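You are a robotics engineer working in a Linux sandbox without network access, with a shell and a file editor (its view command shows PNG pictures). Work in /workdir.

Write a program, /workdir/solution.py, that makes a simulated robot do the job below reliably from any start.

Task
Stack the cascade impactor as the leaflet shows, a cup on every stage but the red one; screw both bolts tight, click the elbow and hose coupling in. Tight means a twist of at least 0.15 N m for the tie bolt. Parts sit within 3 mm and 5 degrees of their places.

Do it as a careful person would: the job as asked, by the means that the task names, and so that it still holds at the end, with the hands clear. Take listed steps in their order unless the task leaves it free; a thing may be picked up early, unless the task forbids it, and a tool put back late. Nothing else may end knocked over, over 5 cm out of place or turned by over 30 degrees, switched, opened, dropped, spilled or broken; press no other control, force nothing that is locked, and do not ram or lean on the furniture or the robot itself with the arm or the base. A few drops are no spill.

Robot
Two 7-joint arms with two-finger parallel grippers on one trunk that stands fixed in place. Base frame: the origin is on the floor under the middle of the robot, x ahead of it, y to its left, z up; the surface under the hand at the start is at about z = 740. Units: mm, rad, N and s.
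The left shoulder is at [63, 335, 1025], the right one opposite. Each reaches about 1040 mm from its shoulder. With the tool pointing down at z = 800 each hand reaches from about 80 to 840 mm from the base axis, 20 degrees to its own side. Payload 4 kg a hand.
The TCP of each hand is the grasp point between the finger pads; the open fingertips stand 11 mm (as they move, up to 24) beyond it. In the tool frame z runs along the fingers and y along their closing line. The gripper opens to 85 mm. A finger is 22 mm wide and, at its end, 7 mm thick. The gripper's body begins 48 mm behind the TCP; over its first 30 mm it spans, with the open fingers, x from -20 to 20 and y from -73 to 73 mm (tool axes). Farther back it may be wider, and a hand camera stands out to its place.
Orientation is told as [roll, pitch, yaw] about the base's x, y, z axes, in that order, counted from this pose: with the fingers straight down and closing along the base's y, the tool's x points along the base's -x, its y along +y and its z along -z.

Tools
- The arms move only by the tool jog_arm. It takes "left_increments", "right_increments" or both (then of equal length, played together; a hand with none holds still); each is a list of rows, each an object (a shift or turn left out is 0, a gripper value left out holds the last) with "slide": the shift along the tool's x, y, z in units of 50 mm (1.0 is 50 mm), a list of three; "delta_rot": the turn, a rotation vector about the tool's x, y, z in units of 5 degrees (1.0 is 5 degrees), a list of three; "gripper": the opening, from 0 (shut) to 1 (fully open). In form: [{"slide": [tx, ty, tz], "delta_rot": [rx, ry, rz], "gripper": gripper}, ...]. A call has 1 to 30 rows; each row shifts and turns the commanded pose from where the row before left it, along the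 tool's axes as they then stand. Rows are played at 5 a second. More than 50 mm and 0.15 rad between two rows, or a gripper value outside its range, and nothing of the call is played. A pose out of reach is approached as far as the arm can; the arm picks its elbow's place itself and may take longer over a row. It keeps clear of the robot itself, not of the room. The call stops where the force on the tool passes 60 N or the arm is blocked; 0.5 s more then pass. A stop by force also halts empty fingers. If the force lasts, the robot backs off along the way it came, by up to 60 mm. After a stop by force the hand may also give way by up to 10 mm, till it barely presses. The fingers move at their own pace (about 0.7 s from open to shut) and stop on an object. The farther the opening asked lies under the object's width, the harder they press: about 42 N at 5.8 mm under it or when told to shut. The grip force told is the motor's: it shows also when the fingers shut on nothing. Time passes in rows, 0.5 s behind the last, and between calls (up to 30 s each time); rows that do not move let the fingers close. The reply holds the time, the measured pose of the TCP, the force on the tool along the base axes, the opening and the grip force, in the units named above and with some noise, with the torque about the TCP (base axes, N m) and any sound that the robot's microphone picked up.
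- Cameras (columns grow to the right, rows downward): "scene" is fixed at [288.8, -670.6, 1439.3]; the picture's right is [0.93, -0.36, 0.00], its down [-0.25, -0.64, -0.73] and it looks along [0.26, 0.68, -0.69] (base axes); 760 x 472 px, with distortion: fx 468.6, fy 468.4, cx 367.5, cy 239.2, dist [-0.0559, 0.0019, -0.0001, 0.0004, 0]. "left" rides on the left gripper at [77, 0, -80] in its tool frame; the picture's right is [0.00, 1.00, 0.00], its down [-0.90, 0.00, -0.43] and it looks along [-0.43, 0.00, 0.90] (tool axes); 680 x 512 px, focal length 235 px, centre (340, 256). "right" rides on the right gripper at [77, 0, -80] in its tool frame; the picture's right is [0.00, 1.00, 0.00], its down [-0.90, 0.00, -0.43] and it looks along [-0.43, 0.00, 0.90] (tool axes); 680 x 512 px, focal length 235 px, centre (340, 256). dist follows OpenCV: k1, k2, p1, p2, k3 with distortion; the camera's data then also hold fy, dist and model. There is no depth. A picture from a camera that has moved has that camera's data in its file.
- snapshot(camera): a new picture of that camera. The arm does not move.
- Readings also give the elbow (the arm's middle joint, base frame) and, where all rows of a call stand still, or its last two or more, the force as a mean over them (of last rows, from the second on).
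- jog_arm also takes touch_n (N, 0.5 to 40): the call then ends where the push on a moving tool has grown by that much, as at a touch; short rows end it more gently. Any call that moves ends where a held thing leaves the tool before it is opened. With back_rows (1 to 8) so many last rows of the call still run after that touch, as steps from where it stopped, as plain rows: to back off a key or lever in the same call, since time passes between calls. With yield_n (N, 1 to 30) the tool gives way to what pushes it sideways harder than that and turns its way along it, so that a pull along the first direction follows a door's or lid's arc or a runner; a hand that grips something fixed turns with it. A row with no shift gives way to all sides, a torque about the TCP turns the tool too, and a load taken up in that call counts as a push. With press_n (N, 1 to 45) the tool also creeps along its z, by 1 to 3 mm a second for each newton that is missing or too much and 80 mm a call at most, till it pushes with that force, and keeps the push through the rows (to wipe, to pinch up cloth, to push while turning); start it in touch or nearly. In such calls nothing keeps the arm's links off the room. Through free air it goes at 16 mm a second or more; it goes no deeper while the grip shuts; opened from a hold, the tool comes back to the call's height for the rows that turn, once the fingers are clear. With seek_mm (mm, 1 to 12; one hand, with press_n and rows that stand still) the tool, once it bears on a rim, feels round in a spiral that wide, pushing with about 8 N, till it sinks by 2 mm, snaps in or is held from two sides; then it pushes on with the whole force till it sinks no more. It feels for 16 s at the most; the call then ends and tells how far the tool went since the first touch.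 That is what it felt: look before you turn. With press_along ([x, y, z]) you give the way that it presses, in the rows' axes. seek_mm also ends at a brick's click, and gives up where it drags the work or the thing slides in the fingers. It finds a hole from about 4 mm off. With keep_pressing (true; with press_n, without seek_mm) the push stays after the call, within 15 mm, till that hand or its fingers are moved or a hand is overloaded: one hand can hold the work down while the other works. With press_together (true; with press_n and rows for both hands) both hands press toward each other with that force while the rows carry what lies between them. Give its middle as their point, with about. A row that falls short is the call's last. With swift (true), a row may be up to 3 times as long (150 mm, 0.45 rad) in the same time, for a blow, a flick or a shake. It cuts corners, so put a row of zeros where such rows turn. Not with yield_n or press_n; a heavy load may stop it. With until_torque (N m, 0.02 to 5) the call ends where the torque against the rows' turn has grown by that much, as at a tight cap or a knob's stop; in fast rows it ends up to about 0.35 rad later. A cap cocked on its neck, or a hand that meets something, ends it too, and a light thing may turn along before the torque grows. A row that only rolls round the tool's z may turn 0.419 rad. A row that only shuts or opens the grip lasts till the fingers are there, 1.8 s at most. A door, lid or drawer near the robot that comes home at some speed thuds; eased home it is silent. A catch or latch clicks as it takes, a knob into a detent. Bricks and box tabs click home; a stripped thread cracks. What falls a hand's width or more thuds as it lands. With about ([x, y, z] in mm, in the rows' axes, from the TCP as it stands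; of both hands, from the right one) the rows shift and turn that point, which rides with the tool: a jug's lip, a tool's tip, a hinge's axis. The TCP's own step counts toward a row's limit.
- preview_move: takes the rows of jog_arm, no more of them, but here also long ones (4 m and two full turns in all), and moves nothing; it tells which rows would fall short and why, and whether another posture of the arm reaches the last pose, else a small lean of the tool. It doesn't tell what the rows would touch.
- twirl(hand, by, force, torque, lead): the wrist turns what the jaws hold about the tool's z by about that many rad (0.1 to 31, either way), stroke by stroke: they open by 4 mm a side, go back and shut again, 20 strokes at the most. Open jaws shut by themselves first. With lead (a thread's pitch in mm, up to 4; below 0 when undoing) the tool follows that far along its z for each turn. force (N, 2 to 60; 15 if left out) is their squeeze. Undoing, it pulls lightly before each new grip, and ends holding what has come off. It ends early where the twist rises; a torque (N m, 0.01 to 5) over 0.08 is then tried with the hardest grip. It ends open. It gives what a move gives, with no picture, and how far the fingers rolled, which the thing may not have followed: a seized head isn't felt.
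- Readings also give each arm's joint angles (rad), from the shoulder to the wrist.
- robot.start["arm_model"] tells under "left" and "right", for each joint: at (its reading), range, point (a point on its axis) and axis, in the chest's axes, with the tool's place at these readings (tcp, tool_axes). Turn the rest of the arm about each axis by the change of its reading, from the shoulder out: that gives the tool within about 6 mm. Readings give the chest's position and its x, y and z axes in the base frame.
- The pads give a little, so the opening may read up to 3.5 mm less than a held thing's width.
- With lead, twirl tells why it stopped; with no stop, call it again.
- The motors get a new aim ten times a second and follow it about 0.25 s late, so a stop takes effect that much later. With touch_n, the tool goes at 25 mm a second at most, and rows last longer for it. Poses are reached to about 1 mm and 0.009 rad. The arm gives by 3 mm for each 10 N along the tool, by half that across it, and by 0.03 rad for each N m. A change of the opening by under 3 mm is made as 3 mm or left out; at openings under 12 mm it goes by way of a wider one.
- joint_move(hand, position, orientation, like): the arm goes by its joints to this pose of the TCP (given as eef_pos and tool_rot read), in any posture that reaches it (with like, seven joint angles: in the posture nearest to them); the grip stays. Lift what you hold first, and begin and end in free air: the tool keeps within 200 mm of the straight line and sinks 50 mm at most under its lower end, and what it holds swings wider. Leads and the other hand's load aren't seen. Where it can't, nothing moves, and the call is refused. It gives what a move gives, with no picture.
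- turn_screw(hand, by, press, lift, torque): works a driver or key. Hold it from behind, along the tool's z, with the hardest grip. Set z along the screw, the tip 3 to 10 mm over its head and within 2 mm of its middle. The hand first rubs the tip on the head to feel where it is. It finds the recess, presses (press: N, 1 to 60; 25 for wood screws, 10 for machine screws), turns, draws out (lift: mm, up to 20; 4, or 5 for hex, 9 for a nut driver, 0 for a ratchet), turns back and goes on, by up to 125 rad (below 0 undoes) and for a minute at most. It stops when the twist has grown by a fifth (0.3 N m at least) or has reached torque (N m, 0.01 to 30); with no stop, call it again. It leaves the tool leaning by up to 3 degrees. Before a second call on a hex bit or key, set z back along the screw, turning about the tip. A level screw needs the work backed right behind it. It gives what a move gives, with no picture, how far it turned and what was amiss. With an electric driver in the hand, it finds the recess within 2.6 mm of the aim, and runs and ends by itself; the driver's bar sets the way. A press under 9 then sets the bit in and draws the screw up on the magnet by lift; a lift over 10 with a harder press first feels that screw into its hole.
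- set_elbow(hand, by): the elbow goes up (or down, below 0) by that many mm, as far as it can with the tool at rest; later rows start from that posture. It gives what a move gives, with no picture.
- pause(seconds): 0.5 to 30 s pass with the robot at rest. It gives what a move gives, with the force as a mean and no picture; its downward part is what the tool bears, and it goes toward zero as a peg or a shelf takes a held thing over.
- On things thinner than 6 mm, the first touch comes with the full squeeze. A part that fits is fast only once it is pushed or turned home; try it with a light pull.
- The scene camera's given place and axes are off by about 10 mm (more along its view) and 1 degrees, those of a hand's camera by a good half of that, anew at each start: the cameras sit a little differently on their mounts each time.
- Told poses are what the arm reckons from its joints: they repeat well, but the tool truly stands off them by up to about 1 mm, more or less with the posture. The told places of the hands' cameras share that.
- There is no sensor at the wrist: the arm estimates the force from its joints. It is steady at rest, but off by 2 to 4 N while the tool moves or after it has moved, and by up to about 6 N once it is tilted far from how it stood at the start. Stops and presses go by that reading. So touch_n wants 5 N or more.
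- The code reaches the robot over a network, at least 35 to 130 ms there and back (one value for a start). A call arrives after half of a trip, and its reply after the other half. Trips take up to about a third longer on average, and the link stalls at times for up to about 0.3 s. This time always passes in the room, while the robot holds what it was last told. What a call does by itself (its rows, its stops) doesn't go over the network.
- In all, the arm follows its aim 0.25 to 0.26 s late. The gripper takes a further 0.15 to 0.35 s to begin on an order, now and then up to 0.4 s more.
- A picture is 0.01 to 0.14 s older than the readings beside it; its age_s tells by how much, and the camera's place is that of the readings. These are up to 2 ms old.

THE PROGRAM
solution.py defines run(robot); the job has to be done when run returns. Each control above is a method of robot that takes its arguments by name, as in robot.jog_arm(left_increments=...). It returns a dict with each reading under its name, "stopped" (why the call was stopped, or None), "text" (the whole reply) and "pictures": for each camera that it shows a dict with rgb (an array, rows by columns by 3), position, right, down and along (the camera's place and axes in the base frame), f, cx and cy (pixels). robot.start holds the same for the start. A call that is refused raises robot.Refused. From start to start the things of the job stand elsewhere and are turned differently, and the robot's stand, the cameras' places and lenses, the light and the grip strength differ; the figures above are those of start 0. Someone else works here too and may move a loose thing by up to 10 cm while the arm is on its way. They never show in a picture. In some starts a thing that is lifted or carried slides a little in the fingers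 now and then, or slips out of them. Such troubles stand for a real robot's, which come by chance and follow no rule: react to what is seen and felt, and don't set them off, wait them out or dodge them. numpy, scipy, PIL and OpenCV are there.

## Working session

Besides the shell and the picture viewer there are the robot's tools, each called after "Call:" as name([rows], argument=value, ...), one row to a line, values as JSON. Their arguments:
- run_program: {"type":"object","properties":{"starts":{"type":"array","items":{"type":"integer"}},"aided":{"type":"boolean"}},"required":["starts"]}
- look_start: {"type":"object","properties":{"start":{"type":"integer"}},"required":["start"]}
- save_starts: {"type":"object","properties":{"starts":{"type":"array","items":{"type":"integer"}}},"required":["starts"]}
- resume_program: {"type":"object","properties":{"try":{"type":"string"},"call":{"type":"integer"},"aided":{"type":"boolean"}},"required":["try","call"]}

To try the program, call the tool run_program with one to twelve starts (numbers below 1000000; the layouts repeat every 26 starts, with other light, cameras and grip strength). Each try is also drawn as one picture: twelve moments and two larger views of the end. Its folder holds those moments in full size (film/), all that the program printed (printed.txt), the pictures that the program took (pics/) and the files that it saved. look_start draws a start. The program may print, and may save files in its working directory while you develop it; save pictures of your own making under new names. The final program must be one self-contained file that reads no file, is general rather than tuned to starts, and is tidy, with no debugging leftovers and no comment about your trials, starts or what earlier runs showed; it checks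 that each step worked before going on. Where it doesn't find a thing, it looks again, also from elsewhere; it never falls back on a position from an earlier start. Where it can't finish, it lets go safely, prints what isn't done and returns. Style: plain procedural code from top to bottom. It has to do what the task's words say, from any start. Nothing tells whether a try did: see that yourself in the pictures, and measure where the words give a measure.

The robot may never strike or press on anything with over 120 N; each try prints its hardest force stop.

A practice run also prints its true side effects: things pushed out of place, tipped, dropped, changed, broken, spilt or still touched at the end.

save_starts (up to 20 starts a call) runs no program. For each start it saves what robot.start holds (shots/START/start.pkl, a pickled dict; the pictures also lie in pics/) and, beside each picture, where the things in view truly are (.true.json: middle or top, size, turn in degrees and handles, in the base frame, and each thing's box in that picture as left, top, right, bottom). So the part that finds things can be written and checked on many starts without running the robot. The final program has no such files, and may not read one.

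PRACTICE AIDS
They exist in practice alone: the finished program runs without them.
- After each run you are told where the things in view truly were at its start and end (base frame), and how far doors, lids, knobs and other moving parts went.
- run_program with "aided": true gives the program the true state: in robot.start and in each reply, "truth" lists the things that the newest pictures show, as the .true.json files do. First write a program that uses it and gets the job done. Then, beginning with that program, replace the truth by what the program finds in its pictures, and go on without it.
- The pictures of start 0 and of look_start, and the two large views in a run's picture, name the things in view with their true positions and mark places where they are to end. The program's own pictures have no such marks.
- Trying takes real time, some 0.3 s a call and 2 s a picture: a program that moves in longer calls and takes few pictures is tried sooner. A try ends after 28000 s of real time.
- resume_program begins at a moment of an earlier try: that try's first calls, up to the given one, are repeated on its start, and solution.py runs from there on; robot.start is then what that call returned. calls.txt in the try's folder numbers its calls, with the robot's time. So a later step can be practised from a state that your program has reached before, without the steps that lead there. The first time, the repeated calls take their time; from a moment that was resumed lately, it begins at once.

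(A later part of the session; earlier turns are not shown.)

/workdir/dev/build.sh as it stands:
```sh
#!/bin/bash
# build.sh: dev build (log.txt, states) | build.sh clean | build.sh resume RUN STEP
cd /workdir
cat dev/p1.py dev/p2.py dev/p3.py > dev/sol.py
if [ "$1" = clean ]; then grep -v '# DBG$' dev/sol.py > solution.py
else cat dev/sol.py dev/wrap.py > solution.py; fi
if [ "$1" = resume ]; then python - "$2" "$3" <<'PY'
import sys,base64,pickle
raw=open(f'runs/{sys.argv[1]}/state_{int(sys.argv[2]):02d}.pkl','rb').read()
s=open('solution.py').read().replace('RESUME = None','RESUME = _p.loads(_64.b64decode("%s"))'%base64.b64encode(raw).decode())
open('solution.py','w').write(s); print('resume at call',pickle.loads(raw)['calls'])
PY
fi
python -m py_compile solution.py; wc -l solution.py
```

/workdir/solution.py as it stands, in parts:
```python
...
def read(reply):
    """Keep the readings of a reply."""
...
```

```bash
cd /workdir; for d in runs/045_*; do echo "## $d"; grep "DROP\|fallen\|stand up\|trying\|Stopped\|sight cone\|gap [0-9.]* q" $d/log.txt | grep -v dropped | sed 's/ q \[.*//' | cut -c1-150 | head -16; done; grep -c same /tmp/reg.txt; grep -v same /tmp/reg.txt | cut -c1-220
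```

```text
## runs/045_start216
    sight cone r=0.72 moved [-0.6 -0.6  0. ] yaw -0.1 | true err [-0.3 -0.2 -0. ] at [783.0, 21.0, 769.0] tilt 0 yaw -22.0
    gap 27.5
 DROP lean 13 at [587.  36. 764.]
fallen cone r=0.55 over False ('lean 25 at [588.  34. 752.]', '| true err [ 0.2  0.4 -0.1] at [576.0, 33.0, 778.0] tilt 25 yaw -87.0')
stand up cone False t=108.0 right cost 6.1 at [559.  33. 814.] [ 1. 25.] tilt 0 room 1.4 [533. -97. 740.] 30
    gap 28.0
fallen cone r=0.65 over False ('lean 0 at [534. -97. 740.]', '| true err [0.7 0.2 0.2] at [533.0, -97.0, 769.0] tilt 0 yaw -57.0')
    sight cone r=0.69 moved [-0.6 -0.8  0. ] yaw 0.2 | true err [ 0.1 -0.5 -0. ] at [533.0, -97.0, 769.0] tilt 0 yaw -57.0
    gap 28.0
Stopped: 'test over'. Not done: cone, bolt 1, bolt 2, tighten bolt 1, tighten bolt 2, elbow, coupling.
## runs/045_start220
    sight cone r=0.64 moved [-1.3 -0.3  0. ] yaw 0.2 | true err [-0.9 -0.8  0. ] at [791.0, 66.0, 769.0] tilt 0 yaw 82.0
    gap 27.5
 DROP lie 65 at [ 544. -140.  774.]
fallen cone r=0.56 over False ('lean 0 at [ 474. -102.  740.]', '| true err [0.4 0.  0.5] at [474.0, -102.0, 769.0] tilt 0 yaw -10.0')
    sight cone r=0.65 moved [ 1.  -0.1  0. ] yaw -0.7 | true err [ 1.1 -0.1  0. ] at [474.0, -102.0, 769.0] tilt 0 yaw -10.0
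    gap 28.1
Stopped: 'test over'. Not done: cone, bolt 1, bolt 2, tighten bolt 1, tighten bolt 2, elbow, coupling.
## runs/045_start222
    sight cone r=0.72 moved [-0.3  0.2  0. ] yaw -0.1 | true err [-0.9 -0.4  0.8] at [669.0, 138.0, 769.0] tilt 0 yaw 158.0
    gap 27.6
the left arm was stopped: stopped in row 17 (left hand): the arm was blocked (forearm on something outside); the commanded pose is now the measured on
Stopped: 'test over'. Not done: cone, bolt 1, bolt 2, tighten bolt 1, tighten bolt 2, elbow, coupling.
## runs/045_start223
    sight cone r=0.73 moved [1.  0.6 0. ] yaw 0.2 | true err [ 0.9  0.6 -0.3] at [679.0, 335.0, 769.0] tilt 0 yaw -90.0
    gap 27.7
 DROP lie 6 at [767. 230. 774.]
fallen cone r=0.67 over False ('lean 0 at [819. 159. 740.]', '| true err [-0.3  0.3 -0.3] at [819.0, 159.0, 769.0] tilt 0 yaw -54.0')
    sight cone r=0.75 moved [-0.5  0.5  0. ] yaw -0.1 | true err [-0.9  0.8 -0.3] at [819.0, 159.0, 769.0] tilt 0 yaw -54.0
    gap 28.0
Stopped: 'test over'. Not done: cone, bolt 1, bolt 2, tighten bolt 1, tighten bolt 2, elbow, coupling.
## runs/045_start227
    sight cone r=0.53 moved [-1.7 -0.   0. ] yaw 0.0 | true err [-0.7 -0.4  0. ] at [718.0, 132.0, 769.0] tilt 0 yaw -26.0
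    gap 27.9
 DROP lie 9 at [733. 114. 774.]
fallen cone r=0.46 over True ('lean 66 at [669.  81. 752.]', '| true err [-0.1  0.2  0.2] at [694.0, 89.0, 764.0] tilt 114 yaw 112.0')
stand up cone False t=111.6 left cost 32.3 at [662.  79. 769.] [-163.  -29.] tilt 85 room 4.1 [716. 100. 740.] -75
    gap 27.3
fallen cone r=0.52 over False ('lean 0 at [711. 100. 740.]', '| true err [ 0.4 -0.1 -0. ] at [710.0, 100.0, 769.0] tilt 0 yaw -173.0')
    sight cone r=0.52 moved [ 1.1 -1.3  0. ] yaw 0.9 | true err [ 1.6 -1.4  0. ] at [710.0, 100.0, 769.0] tilt 0 yaw -173.0
    gap 27.9
Stopped: 'test over'. Not done: cone, bolt 1, bolt 2, tighten bolt 1, tighten bolt 2, elbow, coupling.
## runs/045_start229
    sight cone r=0.65 moved [-0.5 -0.3  0. ] yaw 0.0 | true err [-0.1 -0.2 -0.4] at [740.0, 173.0, 769.0] tilt 0 yaw 93.0
    gap 28.1
 DROP lie 14 at [508. -29. 774.]
fallen cone r=0.61 over False ('lean 0 at [462. -40. 740.]', '| true err [-0.2 -0.5 -0.3] at [462.0, -40.0, 769.0] tilt 0 yaw 54.0')
    sight cone r=0.69 moved [-0.5  0.3  0. ] yaw -0.5 | true err [-0.6 -0.1 -0.4] at [462.0, -40.0, 769.0] tilt 0 yaw 54.0
    gap 27.2
Stopped: 'test over'. Not done: cone, bolt 1, bolt 2, tighten bolt 1, tighten bolt 2, elbow, coupling.
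37
```

```bash
cd /workdir; grep -n "blocked\|elbow out\|way cost" -B2 runs/045_start222/log.txt | cut -c1-220 | head -20; sed -n 36,52p runs/045_start222/calls.txt | cut -c1-140; grep -c same /tmp/reg.txt; grep -v same /tmp/reg.txt | cut -c1-220; dev/build.sh clean; awk 'length>120 {print FILENAME": "FNR": "$0}' solution.py; sed -n '/^def faces/,/^def standing_shape/p;/^def other_face/,/^def next_cup/p' solution.py
```

```text
38-    gap 27.6 q [-0.09  1.13 -0.17  0.98 -0.56  1.25  2.01]
39-      err [-0.   0.2  0.8] [ 1. -0.  4.] 
40:    [43] jog_arm stopped in row 17 (left hand): the arm was blocked (forearm on something outside); the commanded pose is now the measured one 
41:    elbow out [416.8, 551.0, 1052.9] [84.1, -333.0, 1445.0]
42:the left arm was stopped: stopped in row 17 (left hand): the arm was blocked (forearm on something outside); the commanded pose is now the measured one; trying again
43-Stopped: 'test over'. Not done: cone, bolt 1, bolt 2, tighten bolt 1, tighten bolt 2, elbow, coupling.
44:    way cost 257 [[652.0, 197.6, 850.7, 2.62, -0.22], [670.01, 147.12, 846.56, -1.77, 0.7], [670.01, 147.12, 842.0, -1.77, 0.7]]
45:    elbow out [417.9, 493.0, 1175.1] [84.1, -333.0, 1445.0]
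46-    resync left [-3.8 13.7  0.4] [-0.236 -0.077  1.079]
47-    resync left [-9.9 30.2  2. ] [-0.618  0.356  2.459]
48:    elbow out [444.0, 502.0, 1024.0] [84.1, -333.0, 1445.0]
36 76.6 s snapshot
37 79.2 s jog_arm
38 82.7 s jog_arm
39 84.8 s jog_arm
40 86.2 s jog_arm
41 87.5 s jog_arm
42 88.4 s set_elbow
43 92.6 s jog_arm
44 94.8 s jog_arm
45 97.2 s set_elbow
46 98.0 s jog_arm
47 99.0 s set_elbow
48 99.8 s jog_arm
49 100.7 s set_elbow
50 102.5 s jog_arm
51 103.5 s set_elbow
52 104.3 s jog_arm
39
1668 solution.py
def faces(kind):
    """The round outlines of a kind of part, told from its foot and from its top."""
    return dict(SHAPES[kind], lines=[]), SHAPES["overturned " + kind]


def fallen_guesses(views, name, shape):
    """Rough poses of a part of this round shape within 150 mm of its last place, at any lean."""
    known, area = obstacles([name]), np.clip(np.clip(parts[name][0][:2], *HAND_AREA) + [[-150], [150]], *WORK_AREA)
    edges = edges_on_plane(views, world["table"] + 15, area)
    edges = [each[np.argsort(-edges[2])[:4000]] for each in edges]
    levels, guesses = world["table"] + np.arange(0, 41, 4), []
    for lean in np.radians(np.arange(0, 91, 12.5)):
        for direction in circle(1, 0, int(28 * np.sin(lean)) + 1):
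            rotation = spin(lean * direction)
            votes = ring_votes(edges, shape, rotation[:, 2], levels, area)
            cells = np.argwhere(votes >= 0.5 * votes.max())
            spots = np.c_[area[0] + 2 * cells[:, 1:], levels[cells[:, 0]]]
            clear = distances(spots + rotation[:, 2] * height_of(kind_of(name)), known).min(1) > 2
            strengths = votes[tuple(cells.T)] * clear
            guesses.append((strengths.max(), (spots[strengths.argmax()], rotation)))
    return [pose for _, pose in sorted(guesses, key=lambda guess: -guess[0])[:24]]


def can_rest(name, shape, pose):
    """Whether a part may rest in this pose: on the table or by another part, and sunk into neither."""
    rims = np.concatenate([circle(radius, z) for _, _, radius, *ends in shape["rods"] for z in ends])
    lowest = pose[0][2] + (rims @ pose[1][2]).min() - world["table"]
    axis = height_of(kind_of(name)) * pose[1][:, 2]
    by_middle, by_top = distances(pose[0] + np.outer((0.5, 1), axis), obstacles([name])).min(1)
    return by_top > 2.5 and lowest > -4 and (lowest < 7 or by_middle < 40)


def find_fallen(views, name):
    """Look for a round part near its last place, in any way that it may lie.

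    Returns the best rating, the pose of the part taken as a plain disc, and whether its underside is up.
    """
    kind, views = kind_of(name), [without_others(view, name) for view in views]
    guesses = [(face, pose) for face in faces(kind) for pose in fallen_guesses(views, name, face)]
    found, top = [], height_of(kind) * UP
    for _ in range(2):
        for shape, pose in guesses:
            pose = fit(views, shape, pose, (5, 5, 5, 0.2, 0.2, 0), pose[1], top / 2, (3.0, 2.0, 1.5, 1.0, 0.6))
            if can_rest(name, shape, pose) and (kind != "stage" or colour_misfit(views, pose, name) < 24):
                found.append((sum(evidence(view, shape, pose).sum() for view in views), shape, pose))
        if not found:
            return 0.0, None, False
        _, shape, pose = max(found, key=lambda item: item[0])
        guesses = [(face, compose(pose, (share * top, np.eye(3))))
                   for face in faces(kind) for share in (-1, -0.5, -0.25, 0, 0.25, 0.5, 1)]
    overturned = rate(views, SHAPES["cup floor"], pose) < 0.25 if kind == "cup" else shape is faces(kind)[1]
    agreed = [share > 0.2 for share in (support(view, shape, pose) for view in views) if share is not None]
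    return rate(views, shape, pose) * (2 * sum(agreed) > len(agreed)), pose, overturned


def standing_shape(name):
def other_face(kind, pose):
    """The pose of a round part, taken as a plain disc, told from its other face."""
    return compose(pose, (height_of(kind) * UP, spin([np.pi, 0, 0])))


def set_down(robot, hand, pose, heading):
    """Lay the held part on the table in this pose and open the fingers a little."""
    arm = arms[hand]
    name, kind = arm["held"], kind_of(arm["held"])
    stance = nearest(holding_stances(kind, arm["load"], pose), heading)
    if np.linalg.norm(stance[:2] - arm["aim"][0][:2]) > 50 or abs(stance[3] - stance_of(arm["aim"])[3]) > 0.5:
        travel(robot, hand, raised(stance, 30))
    else:
        swing(robot, hand, raised(stance, 30))
    if lower(robot, hand, stance, 8, 5) > 8:
        raise RuntimeError(f"there is something under {name}")
    arm["held"], parts[name] = None, pose
    set_fingers(robot, hand, GRIPS[kind]["width"] + RELEASE)


def on_end(kind, pose, reach):
    """The pose of a flat part after it is tipped onto the end that its x points to, reach mm from its origin."""
    return compose(pose, (np.array([-height_of(kind) / 2, 0, reach]), spin([0, np.pi / 2, 0])))


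def tip_over(robot, hand, name, heading, tilt, end):
    """Take a new grip with this tilt on the part between the open fingers, and set it down in another pose."""
    kind = kind_of(name)
    stance = nearest(holding_stances(kind, planned_load(kind, tilt, 0), parts[name]), heading)
    nudge(robot, hand, 8 * UP, settle=0)
    swing(robot, hand, raised(stance, 8))
    grasp(robot, hand, name, stance, 2)
    set_down(robot, hand, end, heading)


def fallen_grip(name):
    """The cheapest way to grip a fallen part: (cost, stance, hand, the hand's tilt against the part's axis)."""
    kind, choices = kind_of(name), []
    for hand in SIDE:
        for tilt in np.radians(np.arange(-115, 116, 5)) if kind == "cone" else np.linspace(BACKWARD, FORWARD, 19):
            cost, stance = best_pick(hand, name, planned_load(kind, tilt, 0))
            depth = fingertip(GRIPS[kind]["width"]) * np.cos(stance[4]) + 11 * abs(np.sin(stance[4]))
            stance[2] = max(stance[2], world["table"] + depth + 2.5)
            excess = tilt - np.clip(tilt, BACKWARD, FORWARD)
            choices.append((cost + 4 * tilt ** 2 + 40 * excess ** 2, stance, hand, tilt))
    return min(choices, key=lambda choice: choice[0])


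def fetch_fallen(robot, name, to_tip):
    """Bring a fallen part to a free spot, with room to tip it over if asked. Returns the hand and a stance there.

    A cone that the wrist cannot right fully is set on its rim, to settle on its foot. If it would lean too far
    for that, it is laid down as it lay, where it can be gripped better.
    """
    grip, (cost, stance, hand, tilt) = GRIPS[kind_of(name)], fallen_grip(name)
    last_tilt = np.clip(tilt, BACKWARD, FORWARD)
    height = FOOT_RADIUS * abs(np.sin(tilt - last_tilt))
    if abs(tilt - last_tilt) > 0.72:
        last_tilt, height, to_tip = stance[4], parts[name][0][2] - world["table"], True
    room, spot, heading = free_spot(hand, name, np.linspace(BACKWARD, FORWARD, 4) if to_tip else [last_tilt])
    if max(cost, room) > 160:
        raise RuntimeError(f"there is no room to stand {name} up")
    travel(robot, hand, raised(stance, grip["rise"]), grip["opening"])
    grasp(robot, hand, name, stance, 35)
    set_down(robot, hand, (spot + height * UP, attitude(heading[3], last_tilt) @ arms[hand]["load"][1]), heading)
    return hand, heading


def stand_up(robot, name, overturned):
    """Stand a part that has fallen badly on a free spot, right side up."""
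    if name in ("cone", "coupling") and overturned:
        parts[name], overturned = other_face(name, parts[name]), False
    if name == "coupling":
        tip, axis = parts[name][0], parts[name][1][:, 2]
        lying.add(name)
        parts[name] = (tip + COUPLING_WAIST * axis - 8.7 * UP, yawed(np.arctan2(-axis[1], -axis[0])))
    hand, heading = fetch_fallen(robot, name, overturned or name in lying)
    kind, (spot, rotation) = kind_of(name), parts[name]
    if name in lying:
        tilt = FORWARD if np.cos(yaw_of(rotation) - heading[3]) > 0 else BACKWARD
        tip_over(robot, hand, name, heading, tilt, on_end(kind, parts[name], COUPLING_WAIST))
        lying.remove(name)
    elif overturned:
        flat = (spot, yawed(heading[3]))
        tip_over(robot, hand, name, heading, FORWARD, on_end(kind, flat, GRIPS[kind]["width"] / 2))
        parts[name] = other_face(kind, parts[name])
        tip_over(robot, hand, name, heading, BACKWARD, flat)
    parts[name] = (np.r_[spot[:2], world["table"]], np.eye(3))
    nudge(robot, hand, GRIPS[kind]["rise"] * UP, step=15)


def look_round(robot, name):
    """Look closely round the last place of a round part, until it is seen to stand well. False if it is not there."""
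    lying.discard(name)
    for _ in range(4):
        spot = np.clip(parts[name][0][:2], *HAND_AREA + [[70], [-70]])
        views = survey(robot, "left" if spot[1] > 0 else "right", spot + CLOSE_LOOKOUTS, 105)
        rating, pose, overturned = find_fallen(views, name)
        if rating < 0.36:
            return False
        parts[name], world["bounds"] = pose, bounds_of([*world["bounds"], pose[0][:2]])
        on_table = pose[0][2] < world["table"] + 5
        if not overturned and lean_of(pose) < 0.16 and (on_table or name == "coupling"):
            position = np.r_[pose[0][:2], world["table"]] if on_table else pose[0]
            yaws = np.radians(np.arange(0, 180, 3)) if name == "cone" else [0]
            parts[name] = best_yaw(views, SHAPES[kind_of(name)], position, yaws)
            return True
        stand_up(robot, name, overturned)
    raise RuntimeError(f"{name} does not come to stand upright")


def find_again(robot, name):
    """Find a part that has fallen or been moved, first nearby and then all over the table. Returns how far it went."""
    before = parts[name][0]
    if kind_of(name) in ("bolt", "elbow"):
        search(robot, [name], [look(robot, hand) for hand in SIDE if not arms[hand]["parked"]])
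    elif not look_round(robot, name):
        search(robot, [name], [])
        if not look_round(robot, name):
            raise RuntimeError(f"cannot make out how {name} lies")
    world["bounds"] = bounds_of([*world["bounds"], parts[name][0][:2]])
    astray.remove(name)
    return np.linalg.norm(parts[name][0] - before)


def install(robot, name):
    """Bring a part to its place. Where that goes wrong, look again; after three misses, put it back and start over."""
    for _ in range(10):
        hand = next((hand for hand in SIDE if arms[hand]["held"] == name), None)
        try:
            if not hand or (arms[hand]["misses"] < 3 and name not in astray):
                put(robot, hand or take(robot, name), name)
                stack.append(name)
                return
            put_back(robot, hand)
        except RuntimeError as trouble:
            print(f"{trouble}; trying again")
            for hand, arm in arms.items():
                if arm["held"]:
                    arm["misses"] += 1
                elif not arm["parked"] and arm["pose"][0][2] < world["table"] + 260:
                    let_go(robot, hand)
            continue
        if not stack:
            search(robot, ["base"], [look(robot, hand)])
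        elif stack[-1] == "cone" and askew(parts["cone"], parts["base"]):
            install(robot, stack.pop())
    raise RuntimeError(f"{name} could not be put in its place")


def next_cup():
```

```bash
cd /workdir; wc -l solution.py; grep -c DBG solution.py; python -c "import ast;ast.parse(open('solution.py').read())"; cat /tmp/reg.txt | tail -5; ps aux | grep python | head
```

```text
1668 solution.py
0
DIFF 043_start226/fallen_384.pkl coupling 0 0.68 False False None (array([ 601., -213.,  739.]), 0, '| true err [ 0.4 -1.2  0.2] at [601.0, -212.0, 759.0] tilt 0 yaw -74.0')
DIFF 043_start226/fallen_402.pkl coupling 0 0.62 False True None (array([ 630., -228.,  748.]), 90, '| true err [ 0.5 -1.2 -0.2] at [624.0, -246.0, 748.0] tilt 90 yaw 163.0')
DIFF 043_start226/fallen_445.pkl coupling 0 0.68 False False None (array([ 602., -254.,  739.]), 0, '| true err [ 0.9 -0.9  0.2] at [601.0, -253.0, 759.0] tilt 0 yaw 46.0')
DIFF 043_start226/fallen_463.pkl coupling 0 0.66 False True None (array([ 674., -210.,  748.]), 90, '| true err [ 0.3 -0.6  0.1] at [655.0, -204.0, 748.0] tilt 90 yaw 73.0')
DIFF 043_start226/fallen_505.pkl coupling 0 0.69 False False None (array([ 601., -234.,  739.]), 0, '| true err [ 0.1 -0.4  0.2] at [601.0, -233.0, 759.0] tilt 0 yaw 16.0')
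agent     2643  0.0  0.0   4320  2636 ?        S    12:49   0:00 grep python
```

Call:
run_program(starts=[234,235,236,237,238,239,240,241,242,243,244,245])

```text
start 234: the program ran to its end; ended at 1079 s after 355 calls; force stops 0; side effects: none; picture: runs/046_start234/film.png
truly, at the start (base frame, mm): black filter stage middle [802.0, 222.0, 753.0], turned -153.0 degrees; collection cup middle [471.0, -368.0, 746.0], turned -164.0 degrees; purple jet stage middle [684.0, 184.0, 753.0], turned -98.0 degrees; collection cup middle [802.0, -50.0, 746.0], turned 172.0 degrees; blue jet stage middle [632.0, 387.0, 753.0], turned 108.0 degrees; collection cup middle [555.0, -257.0, 746.0], turned 165.0 degrees; green jet stage middle [539.0, 198.0, 753.0], turned 76.0 degrees; collection cup middle [612.0, -385.0, 746.0], turned 117.0 degrees; yellow jet stage middle [525.0, 305.0, 753.0], turned 61.0 degrees; collection cup middle [521.0, -127.0, 746.0], turned -109.0 degrees; orange jet stage middle [546.0, 450.0, 753.0], turned -78.0 degrees; collection cup middle [464.0, -51.0, 746.0], turned -79.0 degrees; red jet stage middle [498.0, 75.0, 753.0], turned -58.0 degrees; inlet cone middle [777.0, 61.0, 769.0], turned 101.0 degrees; tie bolt middle [720.0, -111.0, 838.0], turned -105.0 degrees; tie bolt middle [704.0, -168.0, 838.0], turned -105.0 degrees
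truly, at the end (base frame, mm): black filter stage middle [651.0, 29.0, 782.0], turned 147.0 degrees; purple jet stage middle [651.0, 29.0, 802.0], turned -114.0 degrees; blue jet stage middle [651.0, 29.0, 821.0], turned 78.0 degrees; green jet stage middle [650.0, 29.0, 840.0], turned 76.0 degrees; yellow jet stage middle [651.0, 29.0, 859.0], turned 76.0 degrees; orange jet stage middle [651.0, 29.0, 878.0], turned -123.0 degrees; red jet stage middle [650.0, 30.0, 897.0], turned -58.0 degrees; inlet cone middle [650.0, 30.0, 932.0], turned 90.0 degrees; tie bolt middle [650.0, 76.0, 855.0], turned -118.0 degrees; tie bolt middle [650.0, -16.0, 855.0], turned -90.0 degrees; throat elbow middle [638.0, 30.0, 984.0], turned -90.0 degrees; hose coupling middle [613.0, -34.0, 777.0], turned 68.0 degrees; basket tube middle [650.0, -500.0, 787.0], turned -90.0 degrees; parts holder middle [697.0, -193.0, 762.0], turned -105.0 degrees; top plate middle [520.0, -590.0, 753.0], turned -78.0 degrees
The impactor is assembled.

start 235: the program ran to its end; ended at 1102 s after 367 calls; force stops 0; side effects: none; picture: runs/046_start235/film.png
truly, at the start (base frame, mm): black filter stage middle [606.0, 68.0, 753.0], turned -27.0 degrees; collection cup middle [480.0, -409.0, 746.0], turned -15.0 degrees; purple jet stage middle [621.0, 311.0, 753.0], turned -161.0 degrees; collection cup middle [460.0, -237.0, 746.0], turned -168.0 degrees; blue jet stage middle [709.0, 287.0, 753.0], turned 3.0 degrees; collection cup middle [580.0, -388.0, 746.0], turned -22.0 degrees; green jet stage middle [489.0, 149.0, 753.0], turned -115.0 degrees; collection cup middle [472.0, 5.0, 746.0], turned -72.0 degrees; yellow jet stage middle [742.0, 154.0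, 753.0], turned 172.0 degrees; collection cup middle [566.0, -278.0, 746.0], turned -41.0 degrees; orange jet stage middle [524.0, -144.0, 753.0], turned 88.0 degrees; collection cup middle [863.0, -337.0, 746.0], turned 12.0 degrees; red jet stage middle [608.0, 177.0, 753.0], turned -63.0 degrees; inlet cone middle [765.0, -107.0, 769.0], turned 76.0 degrees; tie bolt middle [668.0, -217.0, 838.0], turned -85.0 degrees; tie bolt middle [673.0, -277.0, 838.0], turned -85.0 degrees
truly, at the end (base frame, mm): black filter stage middle [650.0, -71.0, 782.0], turned -57.0 degrees; purple jet stage middle [650.0, -71.0, 802.0], turned 139.0 degrees; blue jet stage middle [650.0, -71.0, 821.0], turned -27.0 degrees; green jet stage middle [649.0, -71.0, 840.0], turned -54.0 degrees; yellow jet stage middle [649.0, -71.0, 859.0], turned 158.0 degrees; orange jet stage middle [650.0, -71.0, 878.0], turned 119.0 degrees; red jet stage middle [650.0, -70.0, 897.0], turned -33.0 degrees; inlet cone middle [650.0, -70.0, 932.0], turned 90.0 degrees; tie bolt middle [650.0, -24.0, 855.0], turned -105.0 degrees; tie bolt middle [650.0, -116.0, 855.0], turned -61.0 degrees; throat elbow middle [638.0, -70.0, 984.0], turned -90.0 degrees; hose coupling middle [613.0, -134.0, 777.0], turned 98.0 degrees; parts holder middle [676.0, -302.0, 762.0], turned -85.0 degrees
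the fingers did not close on cup 6; trying again
the fingers met something on the way down to cup 6; trying again
The impactor is assembled.

start 236: the program ran to its end; ended at 1084 s after 349 calls; force stops 0; side effects: none; picture: runs/046_start236/film.png
truly, at the start (base frame, mm): black filter stage middle [545.0, 184.0, 753.0], turned -151.0 degrees; collection cup middle [605.0, -183.0, 746.0], turned -5.0 degrees; purple jet stage middle [780.0, -25.0, 753.0], turned -39.0 degrees; collection cup middle [465.0, 132.0, 746.0], turned -100.0 degrees; blue jet stage middle [645.0, 306.0, 753.0], turned -109.0 degrees; collection cup middle [470.0, -360.0, 746.0], turned -12.0 degrees; green jet stage middle [547.0, 95.0, 753.0], turned 80.0 degrees; collection cup middle [692.0, -393.0, 746.0], turned -98.0 degrees; yellow jet stage middle [650.0, 396.0, 753.0], turned -65.0 degrees; collection cup middle [503.0, -150.0, 746.0], turned -180.0 degrees; orange jet stage middle [532.0, 404.0, 753.0], turned -108.0 degrees; collection cup middle [562.0, -253.0, 746.0], turned 64.0 degrees; red jet stage middle [468.0, 43.0, 753.0], turned 96.0 degrees; inlet cone middle [775.0, 252.0, 769.0], turned 30.0 degrees; tie bolt middle [724.0, -148.0, 838.0], turned -94.0 degrees; tie bolt middle [720.0, -208.0, 838.0], turned -94.0 degrees
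truly, at the end (base frame, mm): black filter stage middle [650.0, 31.0, 782.0], turned -178.0 degrees; purple jet stage middle [650.0, 31.0, 802.0], turned -28.0 degrees; blue jet stage middle [651.0, 31.0, 821.0], turned 177.0 degrees; green jet stage middle [651.0, 30.0, 840.0], turned 50.0 degrees; yellow jet stage middle [651.0, 31.0, 859.0], turned -109.0 degrees; orange jet stage middle [651.0, 30.0, 878.0], turned -108.0 degrees; red jet stage middle [650.0, 30.0, 897.0], turned 95.0 degrees; inlet cone middle [650.0, 30.0, 932.0], turned 90.0 degrees; tie bolt middle [650.0, 76.0, 855.0], turned -105.0 degrees; tie bolt middle [650.0, -16.0, 855.0], turned -75.0 degrees; throat elbow middle [638.0, 30.0, 984.0], turned -89.0 degrees; hose coupling middle [613.0, -33.0, 777.0], turned 53.0 degrees; basket tube middle [650.0, -500.0, 787.0], turned -90.0 degrees; parts holder middle [718.0, -233.0, 762.0], turned -94.0 degrees; top plate middle [520.0, -590.0, 753.0], turned -78.0 degrees
The impactor is assembled.

start 237: the program ran to its end; ended at 1101 s after 359 calls; force stops 0; side effects: none; picture: runs/046_start237/film.png
truly, at the start (base frame, mm): black filter stage middle [559.0, 136.0, 753.0], turned 60.0 degrees; collection cup middle [548.0, -171.0, 746.0], turned 38.0 degrees; purple jet stage middle [464.0, 70.0, 753.0], turned -116.0 degrees; collection cup middle [479.0, -335.0, 746.0], turned -164.0 degrees; blue jet stage middle [429.0, 232.0, 753.0], turned -29.0 degrees; collection cup middle [460.0, -235.0, 746.0], turned 87.0 degrees; green jet stage middle [790.0, -8.0, 753.0], turned 36.0 degrees; collection cup middle [621.0, -141.0, 746.0], turned 165.0 degrees; yellow jet stage middle [508.0, -41.0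, 753.0], turned -142.0 degrees; collection cup middle [771.0, -85.0, 746.0], turned 2.0 degrees; orange jet stage middle [805.0, 263.0, 753.0], turned 99.0 degrees; collection cup middle [552.0, -325.0, 746.0], turned -17.0 degrees; red jet stage middle [657.0, 215.0, 753.0], turned -156.0 degrees; inlet cone middle [794.0, 122.0, 769.0], turned -64.0 degrees; tie bolt middle [713.0, -198.0, 838.0], turned -87.0 degrees; tie bolt middle [716.0, -258.0, 838.0], turned -87.0 degrees
truly, at the end (base frame, mm): black filter stage middle [650.0, -20.0, 782.0], turned 7.0 degrees; purple jet stage middle [649.0, -20.0, 802.0], turned -146.0 degrees; blue jet stage middle [649.0, -21.0, 821.0], turned 61.0 degrees; green jet stage middle [649.0, -21.0, 840.0], turned 7.0 degrees; yellow jet stage middle [650.0, -21.0, 859.0], turned -158.0 degrees; orange jet stage middle [650.0, -20.0, 878.0], turned 54.0 degrees; red jet stage middle [650.0, -20.0, 897.0], turned -171.0 degrees; inlet cone middle [649.0, -20.0, 932.0], turned -90.0 degrees; tie bolt middle [650.0, 26.0, 855.0], turned -105.0 degrees; tie bolt middle [650.0, -66.0, 855.0], turned -60.0 degrees; throat elbow middle [638.0, -20.0, 984.0], turned -90.0 degrees; hose coupling middle [613.0, -84.0, 777.0], turned 90.0 degrees; parts holder middle [717.0, -283.0, 762.0], turned -87.0 degrees
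The impactor is assembled.

start 238: the program ran to its end; ended at 1078 s after 341 calls; force stops 0; side effects: none; picture: runs/046_start238/film.png
truly, at the start (base frame, mm): black filter stage middle [567.0, 383.0, 753.0], turned -142.0 degrees; collection cup middle [721.0, -479.0, 746.0], turned 73.0 degrees; purple jet stage middle [663.0, 108.0, 753.0], turned -178.0 degrees; collection cup middle [557.0, -68.0, 746.0], turned 36.0 degrees; blue jet stage middle [598.0, 277.0, 753.0], turned -117.0 degrees; collection cup middle [538.0, -174.0, 746.0], turned 127.0 degrees; green jet stage middle [840.0, -184.0, 753.0], turned -75.0 degrees; collection cup middle [819.0, -416.0, 746.0], turned -121.0 degrees; yellow jet stage middle [809.0, 138.0, 753.0], turned -21.0 degrees; collection cup middle [562.0, -464.0, 746.0], turned -148.0 degrees; orange jet stage middle [550.0, 137.0, 753.0], turned -141.0 degrees; collection cup middle [531.0, -241.0, 746.0], turned -99.0 degrees; red jet stage middle [701.0, 215.0, 753.0], turned -91.0 degrees; inlet cone middle [823.0, 305.0, 769.0], turned 132.0 degrees; tie bolt middle [677.0, -237.0, 838.0], turned -75.0 degrees; tie bolt middle [693.0, -295.0, 838.0], turned -75.0 degrees
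truly, at the end (base frame, mm): black filter stage middle [700.0, -70.0, 782.0], turned 83.0 degrees; purple jet stage middle [700.0, -70.0, 802.0], turned -178.0 degrees; blue jet stage middle [700.0, -70.0, 821.0], turned 168.0 degrees; green jet stage middle [700.0, -70.0, 840.0], turned -60.0 degrees; yellow jet stage middle [700.0, -70.0, 859.0], turned -37.0 degrees; orange jet stage middle [701.0, -70.0, 878.0], turned 145.0 degrees; red jet stage middle [700.0, -70.0, 897.0], turned -76.0 degrees; inlet cone middle [700.0, -70.0, 932.0], turned 90.0 degrees; tie bolt middle [700.0, -24.0, 855.0], turned -15.0 degrees; tie bolt middle [700.0, -116.0, 855.0], turned -45.0 degrees; throat elbow middle [688.0, -70.0, 984.0], turned -90.0 degrees; hose coupling middle [663.0, -134.0, 777.0], turned 112.0 degrees; parts holder middle [700.0, -319.0, 762.0], turned -75.0 degrees
The impactor is assembled.

start 239: the program ran to its end; ended at 1073 s after 341 calls; force stops 0; side effects: none; picture: runs/046_start239/film.png
truly, at the start (base frame, mm): black filter stage middle [463.0, 143.0, 753.0], turned 140.0 degrees; collection cup middle [471.0, -332.0, 746.0], turned -98.0 degrees; purple jet stage middle [513.0, 4.0, 753.0], turned -96.0 degrees; collection cup middle [518.0, -132.0, 746.0], turned 29.0 degrees; blue jet stage middle [594.0, 295.0, 753.0], turned -24.0 degrees; collection cup middle [442.0, -67.0, 746.0], turned 111.0 degrees; green jet stage middle [519.0, -227.0, 753.0], turned 125.0 degrees; collection cup middle [634.0, -317.0, 746.0], turned -149.0 degrees; yellow jet stage middle [619.0, 99.0, 753.0], turned -72.0 degrees; collection cup middle [821.0, -160.0, 746.0], turned -75.0 degrees; orange jet stage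 middle [484.0, 348.0, 753.0], turned 132.0 degrees; collection cup middle [548.0, -371.0, 746.0], turned 126.0 degrees; red jet stage middle [633.0, 204.0, 753.0], turned -163.0 degrees; inlet cone middle [758.0, 189.0, 769.0], turned -44.0 degrees; tie bolt middle [718.0, -244.0, 838.0], turned -82.0 degrees; tie bolt middle [727.0, -304.0, 838.0], turned -82.0 degrees
truly, at the end (base frame, mm): black filter stage middle [649.0, -70.0, 782.0], turned -174.0 degrees; purple jet stage middle [649.0, -70.0, 802.0], turned -80.0 degrees; blue jet stage middle [649.0, -69.0, 821.0], turned -8.0 degrees; green jet stage middle [649.0, -69.0, 840.0], turned 126.0 degrees; yellow jet stage middle [649.0, -69.0, 859.0], turned -101.0 degrees; orange jet stage middle [649.0, -70.0, 878.0], turned 12.0 degrees; red jet stage middle [650.0, -70.0, 897.0], turned -148.0 degrees; inlet cone middle [649.0, -70.0, 932.0], turned -90.0 degrees; tie bolt middle [649.0, -24.0, 855.0], turned -105.0 degrees; tie bolt middle [650.0, -116.0, 855.0], turned -61.0 degrees; throat elbow middle [638.0, -70.0, 984.0], turned -90.0 degrees; hose coupling middle [613.0, -134.0, 777.0], turned 90.0 degrees; parts holder middle [730.0, -329.0, 762.0], turned -82.0 degrees
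The impactor is assembled.

start 240: the program ran to its end; ended at 1040 s after 340 calls; force stops 0; side effects: none; picture: runs/046_start240/film.png
truly, at the start (base frame, mm): black filter stage middle [607.0, 251.0, 753.0], turned 86.0 degrees; collection cup middle [819.0, -396.0, 746.0], turned 106.0 degrees; purple jet stage middle [457.0, -54.0, 753.0], turned 88.0 degrees; collection cup middle [535.0, -253.0, 746.0], turned 7.0 degrees; blue jet stage middle [564.0, 404.0, 753.0], turned 157.0 degrees; collection cup middle [584.0, -387.0, 746.0], turned 39.0 degrees; green jet stage middle [545.0, -178.0, 753.0], turned 154.0 degrees; collection cup middle [501.0, 51.0, 746.0], turned 41.0 degrees; yellow jet stage middle [780.0, -88.0, 753.0], turned 96.0 degrees; collection cup middle [446.0, -230.0, 746.0], turned -154.0 degrees; orange jet stage middle [474.0, 212.0, 753.0], turned 106.0 degrees; collection cup middle [529.0, -32.0, 746.0], turned 91.0 degrees; red jet stage middle [778.0, 268.0, 753.0], turned 137.0 degrees; inlet cone middle [726.0, 111.0, 769.0], turned 87.0 degrees; tie bolt middle [680.0, -235.0, 838.0], turned -87.0 degrees; tie bolt middle [682.0, -295.0, 838.0], turned -87.0 degrees
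truly, at the end (base frame, mm): black filter stage middle [650.0, -71.0, 782.0], turned 10.0 degrees; purple jet stage middle [650.0, -71.0, 802.0], turned 103.0 degrees; blue jet stage middle [650.0, -70.0, 821.0], turned 172.0 degrees; green jet stage middle [651.0, -70.0, 840.0], turned 169.0 degrees; yellow jet stage middle [650.0, -70.0, 859.0], turned 96.0 degrees; orange jet stage middle [651.0, -71.0, 878.0], turned -179.0 degrees; red jet stage middle [650.0, -70.0, 897.0], turned 107.0 degrees; inlet cone middle [649.0, -70.0, 932.0], turned 90.0 degrees; tie bolt middle [650.0, -24.0, 855.0], turned -105.0 degrees; tie bolt middle [650.0, -116.0, 855.0], turned -58.0 degrees; throat elbow middle [638.0, -71.0, 984.0], turned -90.0 degrees; hose coupling middle [613.0, -134.0, 777.0], turned 111.0 degrees; parts holder middle [683.0, -320.0, 762.0], turned -87.0 degrees
The impactor is assembled.

start 241: the program ran to its end; ended at 1122 s after 363 calls; force stops 0; side effects: none; picture: runs/046_start241/film.png
truly, at the start (base frame, mm): black filter stage middle [483.0, 258.0, 753.0], turned -24.0 degrees; collection cup middle [598.0, -156.0, 746.0], turned 90.0 degrees; purple jet stage middle [674.0, 160.0, 753.0], turned -60.0 degrees; collection cup middle [625.0, -336.0, 746.0], turned 141.0 degrees; blue jet stage middle [626.0, 339.0, 753.0], turned -92.0 degrees; collection cup middle [661.0, -207.0, 746.0], turned 93.0 degrees; green jet stage middle [516.0, 51.0, 753.0], turned -10.0 degrees; collection cup middle [578.0, -471.0, 746.0], turned -169.0 degrees; yellow jet stage middle [520.0, 161.0, 753.0], turned 72.0 degrees; collection cup middle [751.0, -73.0, 746.0], turned -164.0 degrees; orange jet stage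 middle [504.0, 414.0, 753.0], turned 8.0 degrees; collection cup middle [489.0, -138.0, 746.0], turned -40.0 degrees; red jet stage middle [597.0, 252.0, 753.0], turned -172.0 degrees; inlet cone middle [768.0, 131.0, 769.0], turned -91.0 degrees; tie bolt middle [743.0, -176.0, 838.0], turned -94.0 degrees; tie bolt middle [739.0, -236.0, 838.0], turned -94.0 degrees
truly, at the end (base frame, mm): black filter stage middle [649.0, -20.0, 782.0], turned -8.0 degrees; purple jet stage middle [650.0, -21.0, 802.0], turned -90.0 degrees; blue jet stage middle [650.0, -20.0, 821.0], turned -154.0 degrees; green jet stage middle [650.0, -21.0, 840.0], turned -25.0 degrees; yellow jet stage middle [650.0, -21.0, 859.0], turned 8.0 degrees; orange jet stage middle [650.0, -20.0, 878.0], turned 23.0 degrees; red jet stage middle [650.0, -20.0, 897.0], turned 142.0 degrees; inlet cone middle [649.0, -20.0, 932.0], turned -90.0 degrees; tie bolt middle [650.0, 26.0, 855.0], turned -104.0 degrees; tie bolt middle [650.0, -66.0, 855.0], turned -75.0 degrees; throat elbow middle [638.0, -20.0, 984.0], turned -90.0 degrees; hose coupling middle [613.0, -84.0, 777.0], turned 52.0 degrees
yellow slipped out of the fingers; trying again
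The impactor is assembled.

start 242: the program ran to its end; ended at 1136 s after 364 calls; force stops 0; side effects: none; picture: runs/046_start242/film.png
truly, at the start (base frame, mm): black filter stage middle [741.0, 194.0, 753.0], turned 116.0 degrees; collection cup middle [475.0, 1.0, 746.0], turned -33.0 degrees; purple jet stage middle [473.0, 420.0, 753.0], turned 47.0 degrees; collection cup middle [765.0, -78.0, 746.0], turned -44.0 degrees; blue jet stage middle [599.0, 268.0, 753.0], turned -95.0 degrees; collection cup middle [624.0, -111.0, 746.0], turned -150.0 degrees; green jet stage middle [585.0, 189.0, 753.0], turned -101.0 degrees; collection cup middle [503.0, -405.0, 746.0], turned -136.0 degrees; yellow jet stage middle [532.0, 100.0, 753.0], turned 162.0 degrees; collection cup middle [792.0, -207.0, 746.0], turned -21.0 degrees; orange jet stage middle [711.0, 452.0, 753.0], turned -177.0 degrees; collection cup middle [594.0, -324.0, 746.0], turned 71.0 degrees; red jet stage middle [609.0, 363.0, 753.0], turned -96.0 degrees; inlet cone middle [783.0, 21.0, 769.0], turned -22.0 degrees; tie bolt middle [685.0, -183.0, 838.0], turned -90.0 degrees; tie bolt middle [685.0, -243.0, 838.0], turned -90.0 degrees
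truly, at the end (base frame, mm): black filter stage middle [651.0, 30.0, 782.0], turned 56.0 degrees; purple jet stage middle [651.0, 30.0, 802.0], turned -13.0 degrees; blue jet stage middle [650.0, 30.0, 821.0], turned -170.0 degrees; green jet stage middle [651.0, 30.0, 840.0], turned -131.0 degrees; yellow jet stage middle [651.0, 30.0, 859.0], turned 133.0 degrees; orange jet stage middle [650.0, 29.0, 878.0], turned 138.0 degrees; red jet stage middle [650.0, 30.0, 897.0], turned -126.0 degrees; inlet cone middle [650.0, 30.0, 932.0], turned -90.0 degrees; tie bolt middle [650.0, 76.0, 855.0], turned -105.0 degrees; tie bolt middle [650.0, -16.0, 855.0], turned -75.0 degrees; throat elbow middle [638.0, 30.0, 984.0], turned -91.0 degrees; hose coupling middle [613.0, -34.0, 777.0], turned -127.0 degrees; parts holder middle [685.0, -268.0, 762.0], turned -90.0 degrees; basket tube middle [650.0, -500.0, 787.0], turned -90.0 degrees; top plate middle [520.0, -590.0, 753.0], turned -78.0 degrees
cup 2 does not sit in its place; trying again
The impactor is assembled.

start 243: the program ran to its end; ended at 1144 s after 369 calls; force stops 0; side effects: none; picture: runs/046_start243/film.png
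truly, at the start (base frame, mm): black filter stage middle [647.0, 290.0, 753.0], turned -77.0 degrees; collection cup middle [738.0, -308.0, 746.0], turned -52.0 degrees; purple jet stage middle [746.0, 367.0, 753.0], turned 18.0 degrees; collection cup middle [621.0, -393.0, 746.0], turned 95.0 degrees; blue jet stage middle [490.0, 478.0, 753.0], turned -18.0 degrees; collection cup middle [532.0, -105.0, 746.0], turned 89.0 degrees; green jet stage middle [784.0, 58.0, 753.0], turned -117.0 degrees; collection cup middle [464.0, -209.0, 746.0], turned -73.0 degrees; yellow jet stage middle [605.0, 171.0, 753.0], turned -128.0 degrees; collection cup middle [545.0, -30.0, 746.0], turned -149.0 degrees; orange jet stage middle [634.0, 473.0, 753.0], turned 170.0 degrees; collection cup middle [531.0, -274.0, 746.0], turned 38.0 degrees; red jet stage middle [766.0, 211.0, 753.0], turned -168.0 degrees; inlet cone middle [484.0, 105.0, 769.0], turned 20.0 degrees; tie bolt middle [635.0, -118.0, 838.0], turned -87.0 degrees; tie bolt middle [638.0, -178.0, 838.0], turned -87.0 degrees
truly, at the end (base frame, mm): black filter stage middle [650.0, 30.0, 782.0], turned -152.0 degrees; purple jet stage middle [650.0, 30.0, 802.0], turned -27.0 degrees; blue jet stage middle [651.0, 30.0, 821.0], turned -63.0 degrees; green jet stage middle [650.0, 30.0, 840.0], turned -131.0 degrees; yellow jet stage middle [651.0, 30.0, 859.0], turned -128.0 degrees; orange jet stage middle [650.0, 30.0, 878.0], turned 111.0 degrees; red jet stage middle [650.0, 30.0, 897.0], turned 178.0 degrees; inlet cone middle [650.0, 30.0, 932.0], turned 90.0 degrees; tie bolt middle [650.0, 76.0, 855.0], turned -75.0 degrees; tie bolt middle [650.0, -16.0, 855.0], turned -75.0 degrees;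 throat elbow middle [638.0, 30.0, 984.0], turned -89.0 degrees; hose coupling middle [613.0, -34.0, 777.0], turned -127.0 degrees; parts holder middle [639.0, -203.0, 762.0], turned -87.0 degrees; basket tube middle [650.0, -500.0, 787.0], turned -90.0 degrees; top plate middle [520.0, -590.0, 753.0], turned -78.0 degrees
cup 3 slipped out of the fingers; trying again
The impactor is assembled.

start 244: the program ran to its end; ended at 1091 s after 362 calls; force stops 0; side effects: none; picture: runs/046_start244/film.png
truly, at the start (base frame, mm): black filter stage middle [496.0, 174.0, 753.0], turned -150.0 degrees; collection cup middle [535.0, 51.0, 746.0], turned 17.0 degrees; purple jet stage middle [650.0, 123.0, 753.0], turned 81.0 degrees; collection cup middle [524.0, -189.0, 746.0], turned -54.0 degrees; blue jet stage middle [613.0, 210.0, 753.0], turned 118.0 degrees; collection cup middle [581.0, -457.0, 746.0], turned -158.0 degrees; green jet stage middle [456.0, 56.0, 753.0], turned 52.0 degrees; collection cup middle [555.0, -99.0, 746.0], turned -65.0 degrees; yellow jet stage middle [784.0, 94.0, 753.0], turned -133.0 degrees; collection cup middle [466.0, -116.0, 746.0], turned -147.0 degrees; orange jet stage middle [604.0, 384.0, 753.0], turned 178.0 degrees; collection cup middle [499.0, -19.0, 746.0], turned -3.0 degrees; red jet stage middle [762.0, -109.0, 753.0], turned 30.0 degrees; inlet cone middle [725.0, 271.0, 769.0], turned 108.0 degrees; tie bolt middle [713.0, -213.0, 838.0], turned -123.0 degrees; tie bolt middle [680.0, -263.0, 838.0], turned -123.0 degrees
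truly, at the end (base frame, mm): black filter stage middle [650.0, -19.0, 782.0], turned -134.0 degrees; purple jet stage middle [651.0, -19.0, 802.0], turned 81.0 degrees; blue jet stage middle [650.0, -18.0, 821.0], turned 104.0 degrees; green jet stage middle [650.0, -19.0, 840.0], turned 22.0 degrees; yellow jet stage middle [650.0, -19.0, 859.0], turned -149.0 degrees; orange jet stage middle [651.0, -19.0, 878.0], turned 119.0 degrees; red jet stage middle [650.0, -20.0, 897.0], turned 45.0 degrees; inlet cone middle [650.0, -20.0, 932.0], turned 90.0 degrees; tie bolt middle [650.0, 26.0, 855.0], turned -120.0 degrees; tie bolt middle [650.0, -66.0, 855.0], turned -105.0 degrees; throat elbow middle [638.0, -20.0, 984.0], turned -90.0 degrees; hose coupling middle [613.0, -84.0, 777.0], turned -172.0 degrees; parts holder middle [666.0, -284.0, 762.0], turned -123.0 degrees
The impactor is assembled.

start 245: the program ran to its end; ended at 1210 s after 411 calls; force stops 0; side effects: none; picture: runs/046_start245/film.png
truly, at the start (base frame, mm): black filter stage middle [526.0, 340.0, 753.0], turned 175.0 degrees; collection cup middle [774.0, -386.0, 746.0], turned 171.0 degrees; purple jet stage middle [764.0, -132.0, 753.0], turned 81.0 degrees; collection cup middle [782.0, -311.0, 746.0], turned -17.0 degrees; blue jet stage middle [469.0, -11.0, 753.0], turned 113.0 degrees; collection cup middle [852.0, -487.0, 746.0], turned 120.0 degrees; green jet stage middle [461.0, -99.0, 753.0], turned -174.0 degrees; collection cup middle [645.0, -434.0, 746.0], turned -169.0 degrees; yellow jet stage middle [507.0, 158.0, 753.0], turned -164.0 degrees; collection cup middle [494.0, -357.0, 746.0], turned -52.0 degrees; orange jet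 stage middle [593.0, 99.0, 753.0], turned -158.0 degrees; collection cup middle [498.0, -209.0, 746.0], turned 13.0 degrees; red jet stage middle [677.0, 278.0, 753.0], turned -159.0 degrees; inlet cone middle [759.0, 120.0, 769.0], turned -28.0 degrees; tie bolt middle [641.0, -196.0, 838.0], turned -86.0 degrees; tie bolt middle [645.0, -256.0, 838.0], turned -86.0 degrees
truly, at the end (base frame, mm): black filter stage middle [650.0, -71.0, 782.0], turned -13.0 degrees; purple jet stage middle [650.0, -71.0, 802.0], turned 96.0 degrees; blue jet stage middle [651.0, -71.0, 821.0], turned 102.0 degrees; green jet stage middle [651.0, -70.0, 840.0], turned -173.0 degrees; yellow jet stage middle [651.0, -71.0, 859.0], turned -122.0 degrees; orange jet stage middle [650.0, -71.0, 878.0], turned -173.0 degrees; red jet stage middle [650.0, -71.0, 897.0], turned 157.0 degrees; inlet cone middle [650.0, -70.0, 932.0], turned -90.0 degrees; tie bolt middle [650.0, -24.0, 855.0], turned -103.0 degrees; tie bolt middle [650.0, -116.0, 855.0], turned -59.0 degrees; throat elbow middle [638.0, -70.0, 984.0], turned -90.0 degrees; hose coupling middle [613.0, -134.0, 777.0], turned -114.0 degrees; parts holder middle [646.0, -281.0, 762.0], turned -86.0 degrees
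black slipped out of the fingers; trying again
yellow slipped out of the fingers; trying again
cup 4 slipped out of the fingers; trying again
cup 4 slipped out of the fingers; trying again
The impactor is assembled.
```

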